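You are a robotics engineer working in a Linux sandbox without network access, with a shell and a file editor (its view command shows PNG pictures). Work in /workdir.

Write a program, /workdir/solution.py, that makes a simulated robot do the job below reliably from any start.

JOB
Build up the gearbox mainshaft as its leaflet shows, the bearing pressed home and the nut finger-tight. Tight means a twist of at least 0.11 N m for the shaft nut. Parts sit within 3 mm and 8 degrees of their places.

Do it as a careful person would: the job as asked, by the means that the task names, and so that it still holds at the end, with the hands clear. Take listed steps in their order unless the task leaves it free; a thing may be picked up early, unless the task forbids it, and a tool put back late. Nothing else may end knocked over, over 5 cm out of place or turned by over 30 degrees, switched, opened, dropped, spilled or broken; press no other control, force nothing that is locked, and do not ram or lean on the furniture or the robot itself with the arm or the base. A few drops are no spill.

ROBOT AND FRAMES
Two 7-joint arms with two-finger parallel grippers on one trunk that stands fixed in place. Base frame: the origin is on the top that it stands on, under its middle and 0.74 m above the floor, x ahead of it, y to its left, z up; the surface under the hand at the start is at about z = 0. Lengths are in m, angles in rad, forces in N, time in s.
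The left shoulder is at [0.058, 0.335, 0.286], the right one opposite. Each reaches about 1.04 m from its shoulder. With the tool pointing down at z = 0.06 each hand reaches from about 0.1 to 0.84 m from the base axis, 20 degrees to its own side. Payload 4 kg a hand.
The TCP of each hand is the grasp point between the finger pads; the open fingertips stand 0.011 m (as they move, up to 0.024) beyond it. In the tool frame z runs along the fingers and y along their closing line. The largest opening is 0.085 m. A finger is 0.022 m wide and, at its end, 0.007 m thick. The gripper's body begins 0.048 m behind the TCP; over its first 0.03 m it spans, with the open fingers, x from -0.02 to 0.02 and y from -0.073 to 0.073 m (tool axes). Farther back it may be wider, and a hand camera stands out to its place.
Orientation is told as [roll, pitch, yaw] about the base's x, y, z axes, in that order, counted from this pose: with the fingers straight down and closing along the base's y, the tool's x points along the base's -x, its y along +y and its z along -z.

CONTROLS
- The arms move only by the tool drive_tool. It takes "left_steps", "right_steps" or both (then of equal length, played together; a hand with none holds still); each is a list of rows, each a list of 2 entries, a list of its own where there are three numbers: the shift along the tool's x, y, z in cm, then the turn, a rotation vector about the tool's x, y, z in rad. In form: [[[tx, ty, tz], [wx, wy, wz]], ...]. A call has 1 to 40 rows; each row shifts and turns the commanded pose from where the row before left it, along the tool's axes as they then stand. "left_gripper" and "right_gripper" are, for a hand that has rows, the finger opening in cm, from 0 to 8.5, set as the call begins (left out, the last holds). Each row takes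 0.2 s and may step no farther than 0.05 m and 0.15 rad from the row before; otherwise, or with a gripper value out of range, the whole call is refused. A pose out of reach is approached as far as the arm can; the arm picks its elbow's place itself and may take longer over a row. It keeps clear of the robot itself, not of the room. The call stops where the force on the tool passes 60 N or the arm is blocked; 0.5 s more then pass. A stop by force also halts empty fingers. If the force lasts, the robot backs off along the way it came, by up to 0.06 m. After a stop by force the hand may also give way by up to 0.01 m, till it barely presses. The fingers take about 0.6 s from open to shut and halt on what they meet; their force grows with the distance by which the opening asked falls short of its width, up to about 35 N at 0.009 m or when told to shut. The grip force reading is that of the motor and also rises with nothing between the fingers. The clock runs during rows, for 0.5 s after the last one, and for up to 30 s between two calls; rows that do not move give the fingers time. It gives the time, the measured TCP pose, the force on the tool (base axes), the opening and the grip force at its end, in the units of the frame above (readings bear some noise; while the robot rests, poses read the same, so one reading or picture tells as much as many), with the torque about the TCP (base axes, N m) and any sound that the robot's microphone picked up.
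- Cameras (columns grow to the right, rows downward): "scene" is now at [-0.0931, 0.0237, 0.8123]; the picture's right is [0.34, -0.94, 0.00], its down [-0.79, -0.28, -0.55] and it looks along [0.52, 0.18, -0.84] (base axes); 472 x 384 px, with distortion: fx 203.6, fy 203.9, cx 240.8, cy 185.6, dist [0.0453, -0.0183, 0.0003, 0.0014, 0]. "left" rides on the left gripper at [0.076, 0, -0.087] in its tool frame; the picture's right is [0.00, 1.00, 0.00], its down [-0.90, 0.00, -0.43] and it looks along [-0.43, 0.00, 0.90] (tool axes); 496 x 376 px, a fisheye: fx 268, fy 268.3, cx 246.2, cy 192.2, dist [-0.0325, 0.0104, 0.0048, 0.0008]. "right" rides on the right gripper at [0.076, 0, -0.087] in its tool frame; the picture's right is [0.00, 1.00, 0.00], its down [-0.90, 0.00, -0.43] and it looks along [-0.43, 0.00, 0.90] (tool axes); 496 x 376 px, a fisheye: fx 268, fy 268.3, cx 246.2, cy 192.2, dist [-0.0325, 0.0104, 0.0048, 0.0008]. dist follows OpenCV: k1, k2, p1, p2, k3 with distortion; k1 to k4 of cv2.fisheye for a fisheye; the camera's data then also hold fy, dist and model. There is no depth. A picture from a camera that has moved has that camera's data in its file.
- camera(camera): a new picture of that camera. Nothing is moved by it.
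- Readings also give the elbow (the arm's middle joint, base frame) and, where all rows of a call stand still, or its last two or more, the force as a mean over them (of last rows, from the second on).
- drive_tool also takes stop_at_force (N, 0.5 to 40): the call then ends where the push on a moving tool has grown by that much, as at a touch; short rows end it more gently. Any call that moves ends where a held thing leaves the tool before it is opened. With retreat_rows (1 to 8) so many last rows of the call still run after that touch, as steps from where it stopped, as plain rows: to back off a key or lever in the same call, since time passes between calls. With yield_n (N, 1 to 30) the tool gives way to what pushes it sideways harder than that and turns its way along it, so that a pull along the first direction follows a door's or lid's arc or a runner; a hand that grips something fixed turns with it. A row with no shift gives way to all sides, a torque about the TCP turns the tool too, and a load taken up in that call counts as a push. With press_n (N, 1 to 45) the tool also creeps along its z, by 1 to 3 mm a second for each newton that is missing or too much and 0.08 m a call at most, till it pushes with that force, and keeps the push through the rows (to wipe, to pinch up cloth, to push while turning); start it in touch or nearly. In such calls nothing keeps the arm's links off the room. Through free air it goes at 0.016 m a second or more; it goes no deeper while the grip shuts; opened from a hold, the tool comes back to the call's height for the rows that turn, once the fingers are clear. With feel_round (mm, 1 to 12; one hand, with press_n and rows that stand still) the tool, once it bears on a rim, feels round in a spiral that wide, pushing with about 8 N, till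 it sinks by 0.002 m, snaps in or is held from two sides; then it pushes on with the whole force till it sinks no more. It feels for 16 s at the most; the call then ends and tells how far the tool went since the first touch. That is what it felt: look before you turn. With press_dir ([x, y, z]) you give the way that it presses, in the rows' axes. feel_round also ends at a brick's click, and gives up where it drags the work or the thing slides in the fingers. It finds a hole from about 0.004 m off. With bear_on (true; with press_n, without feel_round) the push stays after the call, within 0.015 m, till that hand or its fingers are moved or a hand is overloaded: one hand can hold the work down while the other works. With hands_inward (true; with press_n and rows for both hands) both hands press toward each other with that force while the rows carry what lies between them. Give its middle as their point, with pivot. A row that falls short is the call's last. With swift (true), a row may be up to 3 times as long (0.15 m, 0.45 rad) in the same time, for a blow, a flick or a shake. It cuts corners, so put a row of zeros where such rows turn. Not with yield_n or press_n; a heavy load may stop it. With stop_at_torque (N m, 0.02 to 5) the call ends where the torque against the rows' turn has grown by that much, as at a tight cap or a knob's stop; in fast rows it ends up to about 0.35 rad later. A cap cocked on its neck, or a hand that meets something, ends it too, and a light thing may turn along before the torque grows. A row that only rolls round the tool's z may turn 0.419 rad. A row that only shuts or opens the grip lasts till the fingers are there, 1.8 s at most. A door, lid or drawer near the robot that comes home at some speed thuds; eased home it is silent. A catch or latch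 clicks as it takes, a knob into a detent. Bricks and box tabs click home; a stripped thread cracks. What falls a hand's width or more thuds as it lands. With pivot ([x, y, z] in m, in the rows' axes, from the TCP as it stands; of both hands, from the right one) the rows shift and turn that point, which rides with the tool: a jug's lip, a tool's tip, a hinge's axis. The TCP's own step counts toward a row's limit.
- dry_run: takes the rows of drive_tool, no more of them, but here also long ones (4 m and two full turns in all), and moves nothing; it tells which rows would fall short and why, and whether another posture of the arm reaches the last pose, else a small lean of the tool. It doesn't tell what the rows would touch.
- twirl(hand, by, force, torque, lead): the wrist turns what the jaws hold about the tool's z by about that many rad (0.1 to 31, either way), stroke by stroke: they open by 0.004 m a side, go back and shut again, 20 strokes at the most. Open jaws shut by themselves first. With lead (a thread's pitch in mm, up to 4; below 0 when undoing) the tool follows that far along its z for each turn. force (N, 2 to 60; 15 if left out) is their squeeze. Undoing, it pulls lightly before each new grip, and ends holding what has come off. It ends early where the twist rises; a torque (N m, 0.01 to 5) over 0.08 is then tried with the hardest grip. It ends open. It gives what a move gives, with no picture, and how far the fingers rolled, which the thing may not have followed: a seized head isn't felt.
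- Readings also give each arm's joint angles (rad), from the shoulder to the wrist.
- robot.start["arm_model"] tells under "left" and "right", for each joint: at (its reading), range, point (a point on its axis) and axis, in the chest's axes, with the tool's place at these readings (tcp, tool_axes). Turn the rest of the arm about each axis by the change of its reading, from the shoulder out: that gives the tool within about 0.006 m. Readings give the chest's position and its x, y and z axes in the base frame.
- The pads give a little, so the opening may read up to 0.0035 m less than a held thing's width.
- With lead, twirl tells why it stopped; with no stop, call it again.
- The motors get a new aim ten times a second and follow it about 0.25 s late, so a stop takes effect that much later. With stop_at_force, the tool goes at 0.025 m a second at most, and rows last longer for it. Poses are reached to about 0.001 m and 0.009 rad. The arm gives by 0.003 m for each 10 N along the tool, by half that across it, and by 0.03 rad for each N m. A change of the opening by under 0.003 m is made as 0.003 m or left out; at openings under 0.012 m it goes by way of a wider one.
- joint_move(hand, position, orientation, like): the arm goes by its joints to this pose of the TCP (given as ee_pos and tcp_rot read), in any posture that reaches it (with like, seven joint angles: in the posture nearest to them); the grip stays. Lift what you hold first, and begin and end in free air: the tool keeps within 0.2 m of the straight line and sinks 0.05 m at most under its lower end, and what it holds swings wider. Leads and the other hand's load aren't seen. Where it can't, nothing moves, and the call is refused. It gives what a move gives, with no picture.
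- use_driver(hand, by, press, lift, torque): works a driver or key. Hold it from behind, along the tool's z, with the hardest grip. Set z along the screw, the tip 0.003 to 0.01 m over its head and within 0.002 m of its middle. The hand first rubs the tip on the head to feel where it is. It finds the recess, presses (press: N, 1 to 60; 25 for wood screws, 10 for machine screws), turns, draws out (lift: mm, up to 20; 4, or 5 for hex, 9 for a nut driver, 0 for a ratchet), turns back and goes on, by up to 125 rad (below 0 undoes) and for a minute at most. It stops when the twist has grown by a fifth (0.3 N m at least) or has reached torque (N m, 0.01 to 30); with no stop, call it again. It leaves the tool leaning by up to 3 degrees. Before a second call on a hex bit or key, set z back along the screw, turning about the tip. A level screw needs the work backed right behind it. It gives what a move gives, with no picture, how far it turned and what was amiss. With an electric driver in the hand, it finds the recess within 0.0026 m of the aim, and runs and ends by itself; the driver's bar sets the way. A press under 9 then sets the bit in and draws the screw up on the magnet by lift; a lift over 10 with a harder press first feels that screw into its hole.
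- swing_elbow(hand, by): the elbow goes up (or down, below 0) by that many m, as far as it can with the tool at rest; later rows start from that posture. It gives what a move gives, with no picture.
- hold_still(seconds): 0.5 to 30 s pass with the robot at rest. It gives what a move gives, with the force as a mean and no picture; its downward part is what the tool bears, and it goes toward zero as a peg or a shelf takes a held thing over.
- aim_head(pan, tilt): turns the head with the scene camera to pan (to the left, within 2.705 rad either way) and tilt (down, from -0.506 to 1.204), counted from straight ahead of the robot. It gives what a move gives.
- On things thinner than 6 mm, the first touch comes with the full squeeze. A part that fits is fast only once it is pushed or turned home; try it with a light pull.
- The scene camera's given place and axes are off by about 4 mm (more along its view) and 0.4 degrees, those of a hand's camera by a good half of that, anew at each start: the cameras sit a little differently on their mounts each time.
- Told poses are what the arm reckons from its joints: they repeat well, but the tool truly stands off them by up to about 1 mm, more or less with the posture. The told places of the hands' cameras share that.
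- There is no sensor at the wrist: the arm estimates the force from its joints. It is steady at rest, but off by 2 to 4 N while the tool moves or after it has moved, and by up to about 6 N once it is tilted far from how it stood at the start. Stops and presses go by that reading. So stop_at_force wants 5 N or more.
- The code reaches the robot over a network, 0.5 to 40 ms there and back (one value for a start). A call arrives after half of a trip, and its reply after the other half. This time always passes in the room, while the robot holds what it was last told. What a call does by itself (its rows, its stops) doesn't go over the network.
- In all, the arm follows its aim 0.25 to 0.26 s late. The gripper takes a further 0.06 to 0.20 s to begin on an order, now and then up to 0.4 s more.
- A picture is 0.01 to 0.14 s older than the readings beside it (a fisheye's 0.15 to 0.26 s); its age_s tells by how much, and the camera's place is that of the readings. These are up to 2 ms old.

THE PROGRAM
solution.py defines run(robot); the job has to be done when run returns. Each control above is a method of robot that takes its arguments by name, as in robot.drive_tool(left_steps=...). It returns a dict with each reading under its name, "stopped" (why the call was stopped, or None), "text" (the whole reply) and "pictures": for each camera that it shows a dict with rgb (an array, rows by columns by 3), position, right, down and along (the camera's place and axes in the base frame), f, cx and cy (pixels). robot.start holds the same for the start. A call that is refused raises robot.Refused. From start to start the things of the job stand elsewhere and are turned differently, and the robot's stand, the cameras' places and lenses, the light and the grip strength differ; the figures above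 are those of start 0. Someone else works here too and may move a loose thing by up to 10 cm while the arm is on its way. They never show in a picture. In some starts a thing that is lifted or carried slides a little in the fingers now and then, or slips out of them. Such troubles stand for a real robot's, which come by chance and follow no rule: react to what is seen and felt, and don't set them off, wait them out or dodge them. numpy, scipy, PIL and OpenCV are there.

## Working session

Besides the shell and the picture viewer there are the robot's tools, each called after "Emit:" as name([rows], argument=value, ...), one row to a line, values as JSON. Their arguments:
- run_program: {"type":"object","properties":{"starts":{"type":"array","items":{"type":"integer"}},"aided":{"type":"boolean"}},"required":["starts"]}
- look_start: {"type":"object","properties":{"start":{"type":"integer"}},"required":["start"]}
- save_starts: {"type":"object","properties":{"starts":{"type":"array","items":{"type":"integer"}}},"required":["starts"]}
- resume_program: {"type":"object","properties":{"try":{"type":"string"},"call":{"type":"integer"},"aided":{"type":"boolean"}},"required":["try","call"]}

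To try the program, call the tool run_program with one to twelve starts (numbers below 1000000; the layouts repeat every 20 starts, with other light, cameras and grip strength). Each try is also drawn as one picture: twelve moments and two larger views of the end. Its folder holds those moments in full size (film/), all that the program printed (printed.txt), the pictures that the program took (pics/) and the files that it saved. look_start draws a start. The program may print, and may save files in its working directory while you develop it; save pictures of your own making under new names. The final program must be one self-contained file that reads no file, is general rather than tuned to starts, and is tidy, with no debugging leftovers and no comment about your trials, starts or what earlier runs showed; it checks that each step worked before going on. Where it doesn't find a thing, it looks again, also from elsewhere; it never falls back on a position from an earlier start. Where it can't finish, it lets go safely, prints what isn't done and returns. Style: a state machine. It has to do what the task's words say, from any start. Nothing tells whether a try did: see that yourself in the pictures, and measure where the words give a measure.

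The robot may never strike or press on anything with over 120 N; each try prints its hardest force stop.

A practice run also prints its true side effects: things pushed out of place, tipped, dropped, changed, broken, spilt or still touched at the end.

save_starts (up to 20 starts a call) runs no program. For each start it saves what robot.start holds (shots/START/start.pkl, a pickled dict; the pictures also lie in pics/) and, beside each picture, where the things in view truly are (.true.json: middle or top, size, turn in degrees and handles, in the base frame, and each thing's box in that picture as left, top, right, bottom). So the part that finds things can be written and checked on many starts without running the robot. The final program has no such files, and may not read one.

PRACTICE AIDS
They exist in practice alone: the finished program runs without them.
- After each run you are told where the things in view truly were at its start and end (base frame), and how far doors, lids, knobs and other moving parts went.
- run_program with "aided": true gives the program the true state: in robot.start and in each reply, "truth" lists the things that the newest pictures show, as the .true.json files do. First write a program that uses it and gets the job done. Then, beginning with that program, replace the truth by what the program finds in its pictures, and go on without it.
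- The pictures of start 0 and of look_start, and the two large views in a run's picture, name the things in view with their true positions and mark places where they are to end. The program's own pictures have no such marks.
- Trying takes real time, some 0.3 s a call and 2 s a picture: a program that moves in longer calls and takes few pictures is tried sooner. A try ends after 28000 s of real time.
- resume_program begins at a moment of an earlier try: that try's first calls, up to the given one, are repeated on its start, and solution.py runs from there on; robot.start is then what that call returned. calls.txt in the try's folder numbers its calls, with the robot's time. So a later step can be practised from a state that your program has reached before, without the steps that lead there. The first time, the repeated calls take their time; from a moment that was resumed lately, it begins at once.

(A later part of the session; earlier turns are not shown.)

```bash
cd /workdir/dev; cat p6_job.py
```

```text
STEPS = ((COLLAR, 0.058), (BUSH, 0.064), (GOLDEN, 0.064), (COLLAR, 0.079), (DOUBLE, 0.085), (COLLAR, 0.119),
         (BUSH, 0.125), (BLACK, 0.125), (SMALL, 0.140), (COLLAR, 0.154), (BEARING, 0.162), (SLEEVE, 0.173), (NUT, 0.183))
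MOST_SETBACKS, MOST_PLANS = 24, 60


class Job:
    """The state machine: each state is a method that does one thing, checks it and returns the next state."""

    def __init__(self, robot):
        self.robot = robot
        self.arms = [Arm(robot, "left"), Arm(robot, "right")]
        self.arm, self.step, self.setbacks, self.surveys = self.arms[0], 0, 0, 0
        self.mat = self.bench = self.known = self.shaft = self.spline_turn = self.heading = None
        self.part = self.grasp = self.hold = self.width = self.hangs_at = None
        self.candidates, self.doubted, self.felt_home = {}, [], False

    @property
    def kind(self):
        return STEPS[self.step][0]

    @property
    def seat(self):
        return STEPS[self.step][1]

    def run(self):
        state = self.find_mat
        while state:
            note(self, state)  #DBG
            try:
                state = state()
            except self.robot.Refused as refusal:
                state = self.setback(f"a move was refused: {refusal}", self.set_down if self.hold else self.survey)

    def setback(self, why, state):
        """Counts a thing that went wrong in this step and names the state that tries again."""
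        print(f"{self.kind.name}: {why}")
        say("SETBACK", why)  #DBG
        self.setbacks += 1
        return state if self.setbacks <= MOST_SETBACKS else self.give_up

    def park(self, arm):
        """Takes an arm out of the way, and into a plain posture."""
        place = arm.within_reach(np.array([0.28, self.mat[1] + 0.6 * arm.sign, 0.38]), 0.33, 0.56)
        axes = tool_axes(arm.polar(place, tool_axes(0.0))[0])
        for height in (0.33, CARRY_HEIGHT, 0.0):
            if np.linalg.norm(place - arm.position) > 0.02 and arm.position[2] + height > CARRY_HEIGHT - 0.01:
                arm.drive(arm.route(place, axes, height))
        if arm.wound_up() and arm.position[2] > 0.3:
            say("unwind", arm.side, arm.position, arm.joints)  #DBG
            arm.unwind(place, axes)
            say("unwound", arm.position, arm.joints, arm.reply["stopped"])  #DBG

    def use(self, arm):
        if arm is not self.arm:
            self.park(self.arm)
            self.arm = arm

    def travel(self, clearance, position, axes, **options):
        return self.arm.drive(clearance.route(self.arm, position, axes) + [(position, axes)], **options)

    def first_playable(self, clearance, plans):
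        """The first of the plans (an arm, the poses it is to pass, anything else) that its arm can play."""
        failed = []
        for plan in plans:
            arm, poses = plan[:2]
            position, axes = poses[-1]
            if any(arm is other and np.linalg.norm(position - p) < 0.02 and np.linalg.norm(axes - a) < 0.33
                   for other, p, a in failed) or not all(arm.reaches(*pose) for pose in poses):
                continue
            self.use(arm)
            playable = arm.can_play(clearance.route(arm, *poses[0]) + poses[1:])
            if not playable and arm.wound_up():
                self.park(arm)
                playable = arm.can_play(clearance.route(arm, *poses[0]) + poses[1:])
            if playable:
                if failed: say("tried", len(failed))  #DBG
                return plan
            failed.append((arm, position, axes))
            if len(failed) == MOST_PLANS:
                break
        say("none playable", len(failed))  #DBG
        return None

    # Finding things

    def find_mat(self):
        for pan in (0.35, 0.35, -0.2, 0.9):
            self.robot.aim_head(pan=pan, tilt=1.05)
            picture = self.robot.camera(camera="scene")["pictures"]["scene"]
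            view = View(picture, picture["position"], camera_axes(picture))
            cells = np.stack(np.meshgrid(np.arange(0.05, 0.7, 0.004), np.arange(-0.7, 0.9, 0.004), MAT_TOP), -1)[:, :, 0]
            red, green, blue = np.moveaxis(sample(view.rgb, view.project(cells)), -1, 0)
            patch = cells[largest_patch(cv2.morphologyEx(np.uint8((green > 1.2 * red) & (green > 1.05 * blue)),
                                                         cv2.MORPH_OPEN, disc(1)))]
            if len(patch) > 800:
                parked, self.mat = self.mat is not None, (patch.min(0) + patch.max(0)) / 2
                for arm in self.arms:
                    self.park(arm)
                if parked:
                    break
        return self.give_up if self.mat is None else self.survey

    def survey(self):
        """Pictures of the mat and its surroundings from above, from other places each time."""
        spread = (1.0, 1.3, 0.8, 1.55)[self.surveys % 4]
        self.surveys += 1
        views, toward_left = [], self.arm.sign < 0
        if self.bench:
            self.bench.views.clear()
        if self.arm.wound_up():
            self.park(self.arm)
        for column, across in enumerate(np.linspace(-0.33, 0.33, 4)[::1 if toward_left else -1]):
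            for ahead, tilt in ((-0.1, 0.0), (0.13, 0.3))[::-1 if column % 2 else 1]:
                place = np.r_[self.mat[:2] + (ahead, across * spread), 0.29]
                self.use(self.arms[int(place[1] < 0)])
                place, axes = self.arm.within_reach(place, 0.19 + 0.3 * tilt, 0.63), tool_axes(0.0, tilt)
                self.arm.drive(self.arm.route(place, axes, 0.29) + [(place, axes)], opening=WIDE_OPEN)
                views.append(self.arm.look())
        bench = Bench(views, self.known)
        roundest = bench.cells.reshape(-1, 3)[np.argmax(bench.roundness(0.056) * bench.floors)]
        shaft, turn, match = max((find_stand(bench, guess) for guess in (roundest, self.shaft) if guess is not None),
                                 key=lambda fit: fit[2])
        say("stand", shaft, turn, match, bench.mat.centre, bench.mat.half)  #DBG
        if match < 0.25:
            return self.setback("the shaft's stand is not seen", self.survey)
        bench.add_plate(shaft, turn)
        self.bench, self.known, self.candidates = bench, self.known or bench, {}
        self.shaft, self.spline_turn = shaft, turn + np.pi / 2
        return self.choose

    def sight(self, views, place, reach):
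        """The part that is due as the views show it round a place, either way up."""
        kinds = (DOUBLE, UPTURNED) if self.kind is DOUBLE else (self.kind,)
        return max((Sighting(kind, views, self.bench, place, reach) for kind in kinds), key=lambda part: part.merit)

    def doubts(self, part):
        """How often what lies there has failed to be the part that is due."""
        return sum(np.linalg.norm((part.centre - place)[:2]) < 0.007 for place in self.doubted)

    def choose(self):
        """Takes the likeliest part of the kind that is due among those not looked at yet."""
        kind, bench = self.kind, self.bench
        if kind not in self.candidates:
            places = [place for place in bench.places(kind, 18) if np.linalg.norm((place - self.shaft)[:2]) > 0.035]
            seen = [self.sight(bench.views_of(place), place, 0.008) for place in places if bench.views_of(place)]
            self.candidates[kind] = sorted(seen, key=lambda part: part.promise - 0.2 * self.doubts(part))
            say("candidates", [(round(float(part.merit), 2), round(float(part.novelty), 1)) if part.novelty else round(float(part.promise), 2) for part in self.candidates[kind][::-1][:5]])  #DBG
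        if not self.candidates[kind]:
            return self.setback("not found", self.survey)
        self.part = self.candidates[kind].pop()
        return self.inspect

    def reject(self, why, outdated=False):
        """Turns to the next candidate; after a new survey if the last is outdated, and every few times."""
        self.doubted.append(self.part.centre)
        return self.setback(why, self.survey if outdated or len(self.doubted) % 3 == 2 else self.choose)

    def doubt(self, why):
        """Looks at the candidate anew, unless it has failed before."""
        if self.doubts(self.part):
            return self.reject(why)
        self.doubted.append(self.part.centre)
        return self.setback(why, self.inspect)

    def inspect(self):
        """Looks straight at the part's face from nearby, with the hand that is to take it."""
        part, grasp = self.part, self.plan_grasp(self.arms)
        if not grasp:
            return self.reject("out of reach")
        clearance, plans = Clearance(self.bench, self.shaft), []
        frame = rotation(swing(UP, part.axes[:, 2]) * min(1.0, 0.4 / (part.tilt + 1e-9)) * (part.axes[2, 2] > LYING))
        for heading, tilt, distance in product(np.arange(24) * np.pi / 12, (0.0, 0.25, 0.5), (0.14, 0.17, 0.21, 0.27, 0.36)):
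            for lean in ((0.0, 0.0, 0.0), *ring(0.3, count=4)[1:]):
                axes = frame @ rotation(lean) @ tool_axes(heading, tilt)
                position = part.top + distance * (frame @ rotation(lean))[:, 2] - axes @ HAND_CAMERA
                effort = (40 * distance ** 2 + 4 * tilt + 8 * np.linalg.norm(lean)
                          + 0.2 * np.linalg.norm(axes - grasp.axes) + 9 * (axes[2, 2] > -0.6))
                plans.append((position, axes, effort))
        positions, axes, efforts = map(np.array, zip(*plans))
        costs = clearance.cost(positions, axes, WIDE_OPEN)
        plan = self.first_playable(clearance, ((self.arm, [(positions[i], axes[i])], i)
                                               for i in np.argsort(efforts + costs) if costs[i] < 5))
        if plan: say("from", positions[plan[2]], "cost", costs[plan[2]], "effort", efforts[plan[2]])  #DBG
        if not plan or not self.travel(clearance, *plan[1][0], opening=WIDE_OPEN):
            return self.reject("no way to look at it")
        view = self.arm.look()
        self.bench.carve(view)
        seen = self.sight([view], part.centre, 0.012)
        say("look", *against_truth(seen))  #DBG
        if seen.merit < seen.least - 0.04 * self.doubts(seen) or self.outmatched(seen):
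            gone = sample(view.ground, view.project(part.centre + ring(0.8 * self.kind.radius)))[:, 0].mean() > 0.7
            return self.reject("has been moved" if gone else "something else lies there", gone)
        self.part = seen
        return self.approach

    def outmatched(self, part):
        """Whether a part of about that size that is due later, lying flat, fits the pictures better."""
        later = {kind for kind, _ in STEPS[self.step:]} - {self.kind}
        rivals = (Sighting(kind, part.views, self.bench, part.centre, 0.004) for kind in later
                  if abs(kind.radius - self.kind.radius) < 0.0045)
        return any(rival.tilt < 0.25 and rival.merit > max(rival.least, part.merit) + 0.03 for rival in rivals)

    # Taking a part

    def works_over_shaft(self, arm):
        return np.linalg.norm((self.shaft - arm.shoulder)[:2]) < 0.6

    def plan_grasp(self, arms, steadiness=0.15):
        """The best way for one of the arms to take the part; steadiness weighs against turning the hand."""
        part, kind = self.part, self.part.kind
        clearance, options = Clearance(self.bench, self.shaft, part), grasp_options(part)
        positions, axes, tilts, shallowness = (np.array([option[i] for option in options]) for i in range(4))
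        hovers = positions - 0.06 * axes[:, :, 2]
        costs = 0.1 * clearance.cost(positions, axes, kind.grip)
        for places, share in ((positions, 1.0), ((positions + hovers) / 2, 0.5), (hovers, 0.5)):
            costs += share * clearance.cost(places, axes, kind.opening)
        costs += 2 * shallowness + 2 * (tilts != 0) + np.abs(tilts) + 8 * (1 + axes[:, 2, 2])
        ranked = []
        for arm in arms:
            effort = 0.4 * (arm is not self.arm) + 2 * (not self.works_over_shaft(arm))
            effort += 20 * max(np.linalg.norm((part.centre - arm.shoulder)[:2]) - 0.6, 0.0)
            turning = steadiness * np.linalg.norm(axes - arm.axes, axis=(1, 2))
            ranked += [(cost, i, arm) for i, cost in enumerate(costs + effort + turning)]
        plan = self.first_playable(clearance, ((arm, [(hovers[i], axes[i]), (positions[i], axes[i])], i)
                                               for _, i, arm in sorted(ranked, key=lambda entry: entry[0])))
        if not plan:
            return None
        i = plan[2]
        say("grasp", self.arm.side, positions[i], "heading", round(split_axes(axes[i])[0], 2), "tilt", round(tilts[i], 2), "lean", round(np.arccos(min(1, -axes[i][2, 2])), 2), "cost", round(costs[i], 1))  #DBG
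        return Grasp(positions[i], axes[i], hovers[i], *options[i][4:], clearance)

    def approach(self):
        """Hovers over the part, and measures it again from there."""
        arm, close_view, view = self.arm, self.part.views[0], None
        for steadiness in (0.15, 1.0, 3.0, 9.0):
            self.grasp = grasp = self.plan_grasp([arm], steadiness)
            if not grasp:
                return self.setback("out of this hand's reach", self.inspect)
            away, turn = np.linalg.norm(grasp.hover - arm.position), np.linalg.norm(grasp.axes - arm.axes)
            if view and away < 0.02 and turn < 0.4:
                return self.take
            line = arm.line(grasp.hover, grasp.axes) + [(grasp.hover, grasp.axes)]
            crowding = grasp.clearance.cost(*map(np.array, zip(*line)), arm.opening).max()
            if crowding < 1 and away < 0.15 and turn < 1.5 and arm.can_play(line):
                arrived = arm.drive(line, opening=self.kind.opening)
            else:
                arrived = self.travel(grasp.clearance, grasp.hover, grasp.axes, opening=self.kind.opening)
            if not arrived:
                return self.setback("the way to it is barred", self.inspect)
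            view = arm.look()
            seen = self.sight([close_view, view], self.part.centre, 0.005) if self.part.faces(view) else self.part
            say("hover", *against_truth(seen))  #DBG
            if seen.vanished(view):
                return self.doubt("is not as it was seen")
            self.part = seen
        return self.doubt("its pose stays unsure")

    def take(self):
        """Feels down to the part, grips it and lifts it."""
        arm, grasp, kind = self.arm, self.grasp, self.part.kind
        along = grasp.axes[:, 2]
        arm.move(grasp.position - 0.045 * along, grasp.axes, 0.015)
        arm.move(grasp.position - 0.022 * along, grasp.axes, 0.015)
        if arm.feel(grasp.position - 0.01 * along, grasp.axes):
            arm.feel(grasp.position, grasp.axes)
        if (grasp.position - arm.position) @ along > 0.003:
            for side in (-1, 1):
                tip = arm.position + arm.axes @ [0.0, side * (kind.opening / 2 + 0.004), fingertip(kind.opening)]
                self.bench.clutter[self.bench.around(tip, 0.008)] = 1.0
            arm.move(grasp.hover, grasp.axes, 0.015)
            return self.setback("a finger met something", self.inspect)
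        arm.wait(opening=0.0)
        self.width = arm.opening
        if not kind.grip - 0.0035 < self.width < kind.grip + 0.003:
            say("closed", arm.opening)  #DBG
            arm.wait(opening=kind.opening)
            arm.move(grasp.hover, grasp.axes, 0.015)
            return self.doubt("the grip is not as wide as the part")
        self.known = self.bench
        self.bench.remove(self.part)
        self.hold = Hold.after_closing(kind, grasp.top, grasp.frame, arm.position, arm.axes)
        say("closed", arm.opening, "off", 1000 * (arm.position - grasp.position), "hold", 1000 * self.hold.top, round(self.hold.tilt, 3))  #DBG
        arm.move(arm.position + 0.008 * (grasp.frame[:, 2] if self.part.tilt < 1 else UP), arm.axes, 0.004)
        arm.move(grasp.hover + 0.008 * UP, grasp.axes, 0.015)
        if self.slipped():
            return self.recover
        squarely = not self.part.tilt and abs(self.hold.tilt) < 0.1
        return self.aim if squarely and self.works_over_shaft(arm) else self.set_down

    def slipped(self):
        return self.arm.opening < self.width - 0.003

    def recover(self):
        """After a slip in free air: stands the part down if the fingers still have it, else looks for it."""
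        self.arm.wait()
        self.width = self.arm.opening
        if self.width > 0.006:
            return self.setback("sits askew in the fingers", self.set_down)
        self.hold = None
        return self.setback("slipped out of the fingers", self.survey)

    def set_down(self):
        """Stands the held part on the mat, where it can be taken squarely."""
        spot = self.stand_on_mat()
        if spot is None:
            return self.recover if self.slipped() else self.give_up
        self.part, self.setbacks = self.part.stood_at(spot), self.setbacks + 1
        return self.inspect if self.setbacks <= MOST_SETBACKS else self.give_up

    def stand_on_mat(self):
        """Puts the held part upright on the roomiest spot of the mat, and returns that spot."""
        arm, hold, bench, kind = self.arm, self.hold, self.bench, self.kind
        clearance = Clearance(bench, self.shaft)
        free = np.uint8((clearance.maps[..., 0] == 0) & (bench.floors == MAT_TOP))
        room = (cv2.distanceTransform(free, cv2.DIST_L2, 5) * bench.STEP)[::8, ::8].ravel()
        spots = bench.cells[::8, ::8].reshape(-1, 3)
        easy = np.any([np.abs(np.linalg.norm((spots - taker.shoulder)[:, :2], axis=1) - 0.43) < 0.17
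                       for taker in self.arms if self.works_over_shaft(taker)], 0)
        worth = np.minimum(room, 0.06) - 0.03 * ~easy
        options = [(spots[i], *hold.resting(spots[i], heading), worth[i]) for i in np.flatnonzero(room > kind.radius + 0.006)
                   for heading in np.arange(12) * np.pi / 6]
        if not options:
            return None
        spots, positions, axes, worth = map(np.array, zip(*options))
        costs = clearance.cost(positions + 0.002 * UP, axes, kind.opening) - 100 * worth
        costs += 0.1 * np.linalg.norm(axes - arm.axes, axis=(1, 2)) + np.linalg.norm(positions - arm.position, axis=1)
        plan = self.first_playable(clearance, ((arm, [(positions[i] + 0.04 * UP, axes[i]), (positions[i], axes[i])], spots[i])
                                               for i in np.argsort(costs)))
        if not plan:
            return None
        _, (above, (position, axes)), spot = plan
        say("set down", spot)  #DBG
        if not self.travel(clearance, *above) or self.slipped():
            return None
        if arm.feel(position + 0.01 * UP, axes):
            arm.feel(position - 0.008 * UP, axes)
        arm.wait(opening=kind.opening)
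        self.hold = None
        arm.move(arm.position - 0.06 * axes[:, 2], axes, 0.015)
        return spot

    # Putting it on the shaft

    def aim(self):
        """Measures the shaft's tip and the part in the hand from beside the shaft."""
        arm, clearance, plans = self.arm, Clearance(self.bench, self.shaft), []
        first = self.spline_turn - self.hold.turn if self.kind in SPLINED else 0.0
        for heading in first + np.arange(6) * np.pi / 3:
            axes = tool_axes(heading)
            poses = [(self.shaft + UP * 0.053 - axes[:, 0] * back, axes) for back in (0.076, 0.03)]
            poses += [(np.r_[self.shaft[:2], z], axes) for z in (0.24, LOWEST_OVER_SHAFT)]
            plans.append((arm, poses, heading))
        plan = self.first_playable(clearance, sorted(plans, key=lambda plan: abs(abs(arm.roll_at(*plan[1][2])) - 1.0)))
        if not plan:
            return self.setback("this hand can't reach the shaft", self.set_down)
        _, poses, self.heading = plan
        views = []
        for pose in poses[:2]:
            arrived = arm.move(*pose) if views else self.travel(clearance, *pose)
            if self.slipped():
                return self.recover
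            if not arrived:
                return self.setback("the way to the shaft is barred", self.aim)
            views.append(arm.look())
        tip, match = find_tip(views, self.shaft)
        say("tip", 1000 * (tip - true_shaft()), round(match, 2))  #DBG
        if match < 0.15:
            self.stand_on_mat()
            return self.give_up if self.hold else self.setback("the shaft's tip is not where it was", self.survey)
        hold, match = self.hold.remeasured(views)
        in_hand(self, hold, match)  #DBG
        if self.kind in SPLINED:
            self.heading -= hold.turn - self.hold.turn
        self.shaft, self.hold = tip, hold
        if abs(hold.tilt) > 0.15 or abs(hold.top[0]) > 0.006:
            return self.setback("has slid in the fingers", self.set_down)
        return self.thread

    def nudges(self):
        """Shifts and turns to try, the likeliest first."""
        turns = [(np.zeros(3), turn) for turn in (0.14, -0.14, 0.28, -0.28, 0.42, -0.42, 0.52) if self.kind in SPLINED]
        near, far = ([(shift, 0.0) for shift in ring(radius, count=6)[1:]] for radius in (0.0012, 0.0024))
        return [(np.zeros(3), 0.0)] + turns[:2] + near + turns[2:] + far

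    def pose_on_shaft(self, height, shift=0.0, turn=0.0):
        return self.hold.pose(self.shaft + shift + UP * (height - SHAFT_TOP), self.heading + turn)

    def thread(self):
        """Lowers the part over the shaft; where it catches, it is lifted, nudged and lowered again."""
        arm, hold, kind = self.arm, self.hold, self.kind
        rest = self.seat + {BEARING: 0.001, NUT: 0.009}.get(kind, 0.0)
        lowest = max(rest - 0.003, LOWEST_OVER_SHAFT - hold.foot[2])
        height, self.felt_home = SHAFT_TOP + 0.002, False
        for nudge in self.nudges():
            arm.move(*self.pose_on_shaft(height + 0.006, *nudge), 0.02)
            arm.move(*self.pose_on_shaft(height + 0.003, *nudge), 0.002)
            for stage in [z for z in (0.186, 0.166) if lowest + 0.006 < z < height] + [lowest]:
                if self.slipped() or not arm.feel(*self.pose_on_shaft(stage, *nudge)):
                    break
            if self.slipped():
                return self.setback("slipped out over the shaft", self.release)
            height = (arm.position + arm.axes @ hold.foot)[2] - self.shaft[2] + SHAFT_TOP
            say("foot at", round(1000 * height, 1), "of", round(1000 * max(rest, lowest), 1), "nudge", 1000 * nudge[0], nudge[1])  #DBG
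            if height < max(rest, lowest) + 0.0025:
                self.felt_home = True
                return self.tighten if kind is NUT else self.release
            arm.move(*self.pose_on_shaft(height + 0.004, *nudge), 0.002)
        arm.move(*self.pose_on_shaft(SHAFT_TOP + 0.015), 0.01)
        return self.setback("does not go on", self.set_down)

    def release(self):
        self.arm.wait(opening=self.kind.opening)
        self.hold = None
        return self.press if self.kind is BEARING and self.felt_home else self.check

    def over_shaft(self, height, heading):
        """The pose of the tool straight over the shaft, with the TCP at a height."""
        return self.shaft + UP * (height - SHAFT_TOP), tool_axes(heading)

    def come_over_shaft(self):
        """Brings the empty hand over the shaft's tip, unless it is there already."""
        if np.linalg.norm((self.arm.position - self.shaft)[:2]) > 0.01:
            self.travel(Clearance(self.bench, self.shaft), *self.over_shaft(0.24, self.heading), opening=self.kind.opening)

    def press(self):
        """Pushes the bearing home with a fingertip on either side of the shaft."""
        arm, top = self.arm, self.seat + BEARING.height + fingertip(PRESS_OPENING)
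        self.come_over_shaft()
        arm.move(*self.over_shaft(top + 0.012, self.heading), 0.01)
        arm.wait(opening=PRESS_OPENING)
        arm.move(*self.over_shaft(top + 0.007, self.heading), 0.002)
        arm.feel(*self.over_shaft(top - 0.004, self.heading))
        touch = arm.position[2]
        for force in (35, 45):
            arm.wait(10, press_n=force)
            say("pressed", force, "touch", round(1000 * (touch - top), 1), "sank", round(1000 * (touch - arm.position[2]), 2), "snap" in arm.reply["text"])  #DBG
            self.felt_home = "snap" in arm.reply["text"] or touch - arm.position[2] > 0.0009
            if self.felt_home:
                break
        arm.move(*self.over_shaft(top + 0.012, self.heading), 0.005, opening=PRESS_OPENING + 0.008)
        return self.check if self.felt_home else self.setback("does not go home", self.check)

    def tighten(self):
        """Runs the nut down until the twist rises, and tries that once more."""
        arm, turned, stops = self.arm, 0.0, 0
        seated = self.seat + NUT.height - NUT.bite + fingertip(NUT.grip)
        if self.hold:
            arm.wait(3, press_n=8, feel_round=3)
            say("felt round", round(1000 * (arm.position[2] - seated - self.shaft[2] + SHAFT_TOP), 1), arm.reply["stopped"])  #DBG
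        else:
            self.come_over_shaft()
            arm.move(*self.over_shaft(seated + self.hangs_at - self.seat, self.heading), 0.01)
        while stops < 2 and turned < 2 * NUT_TURN and arm.opening > NUT.grip / 2:
            rolled, stopped = arm.twirl(9)
            say("twirl", rolled, round(1000 * (arm.position[2] - seated - self.shaft[2] + SHAFT_TOP), 1), (1000 * (arm.position - self.shaft)[:2]).round(1), (arm.reply["stopped"] or "")[:50], true_nut(arm))  #DBG
            turned += max(rolled, 1.0)
            stops = stops * (rolled < 1.0) + stopped
            left = NUT_PITCH / 1000 * max(NUT_TURN - turned, 0.0) / (2 * np.pi)
            arm.move(*self.over_shaft(seated + left, split_axes(arm.axes)[0]), 0.004)
        arm.wait(opening=NUT.opening)
        self.hold, self.felt_home = None, stops == 2
        return self.check if self.felt_home else self.setback("does not come tight", self.check)

    def check(self):
        """Sees from the side at what height the part has come to rest on the shaft."""
        arm, kind, clearance, views = self.arm, self.kind, Clearance(self.bench, self.shaft), []
        heights = np.arange(self.seat - 0.002, SHAFT_TOP + 0.003, 0.001)
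        low, seated, hanging = heights < self.seat + 0.0035, 0.0, 0.0
        for turn in (0.0, 1.0, -1.0, 2.0, -2.0):
            axes = tool_axes(self.heading + turn)
            position = np.r_[self.shaft[:2], self.seat + kind.height + 0.06] + 0.07 * axes[:, 0]
            if seated > max(0.08 if self.felt_home else 0.2, hanging) or len(views) == 3:
                break
            if self.first_playable(clearance, [(arm, [(position, axes)])]):
                self.travel(clearance, position, axes, opening=WIDE_OPEN)
                views.append(arm.look())
                match = match_on_shaft(kind, views, self.shaft, heights, 0.001 * len(views))
                seat_log(self, heights, match, low)  #DBG
                seated, hanging, self.hangs_at = match[low].max(), match[~low].max(), heights[match.argmax()]
        if hanging > max(0.2, seated + 0.04):
            return self.setback("hangs above its place", self.tighten if kind is NUT else self.jog)
        if self.felt_home or seated > 0.2 and kind not in (BEARING, NUT):
            return self.next_step
        if seated > 0.2:
            return self.press if kind is BEARING else self.tighten
        return self.setback("is not on the shaft", self.survey)

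    def jog(self):
        """Squeezes a part that hangs on the shaft, which centres it, and turns it bit by bit until it drops."""
        arm, kind, clearance, plans = self.arm, self.kind, Clearance(self.bench, self.shaft), []
        middle = self.shaft + UP * (self.hangs_at + kind.height - kind.drums[0, 1:].mean() - SHAFT_TOP)
        reach = fingertip(kind.grip) - 0.005
        tilt = 0.0 if middle[2] + reach > LOWEST_OVER_SHAFT else 1.0
        for first in self.heading + np.arange(6) * np.pi / 3:
            turns = [tool_axes(first + turn, tilt) for turn in np.arange(11) * 0.11]
            plans.append((arm, [(middle - (reach + 0.07) * turns[0][:, 2], turns[0])]
                          + [(middle - reach * axes[:, 2], axes) for axes in turns]))
        plan = self.first_playable(clearance, plans)
        if not plan or not self.travel(clearance, *plan[1][0], opening=kind.opening):
            return self.give_up
        arm.feel(*plan[1][1])
        for pose in plan[1][2:]:
            arm.wait(opening=0.0)
            hangs = arm.opening > kind.grip - 0.0035
            if hangs:
                arm.move(*pose)
            arm.wait(opening=kind.opening)
            if not hangs:
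                break
        arm.move(arm.position - 0.07 * arm.axes[:, 2], arm.axes, 0.015)
        self.felt_home = False
        return self.check

    def next_step(self):
        self.step, self.setbacks, self.doubted = self.step + 1, 0, []
        return self.choose if self.step < len(STEPS) else self.finish

    def finish(self):
        self.park(self.arm)
        print("The mainshaft is built up.")

    def give_up(self):
        """Puts down what the hand holds, clears the bench and tells what is left to do."""
        try:
            if self.hold:
                self.stand_on_mat()
            if self.mat is not None:
                self.park(self.arm)
        except self.robot.Refused as refusal:
            print(f"The hand could not be cleared: {refusal}")
        print("Not done: " + ", ".join(kind.name for kind, _ in STEPS[self.step:]))


def run(robot):
    try:  #DBG
        Job(robot).run()  #DBG
    finally:  #DBG
        dump()  #DBG
#FIN    Job(robot).run()
```

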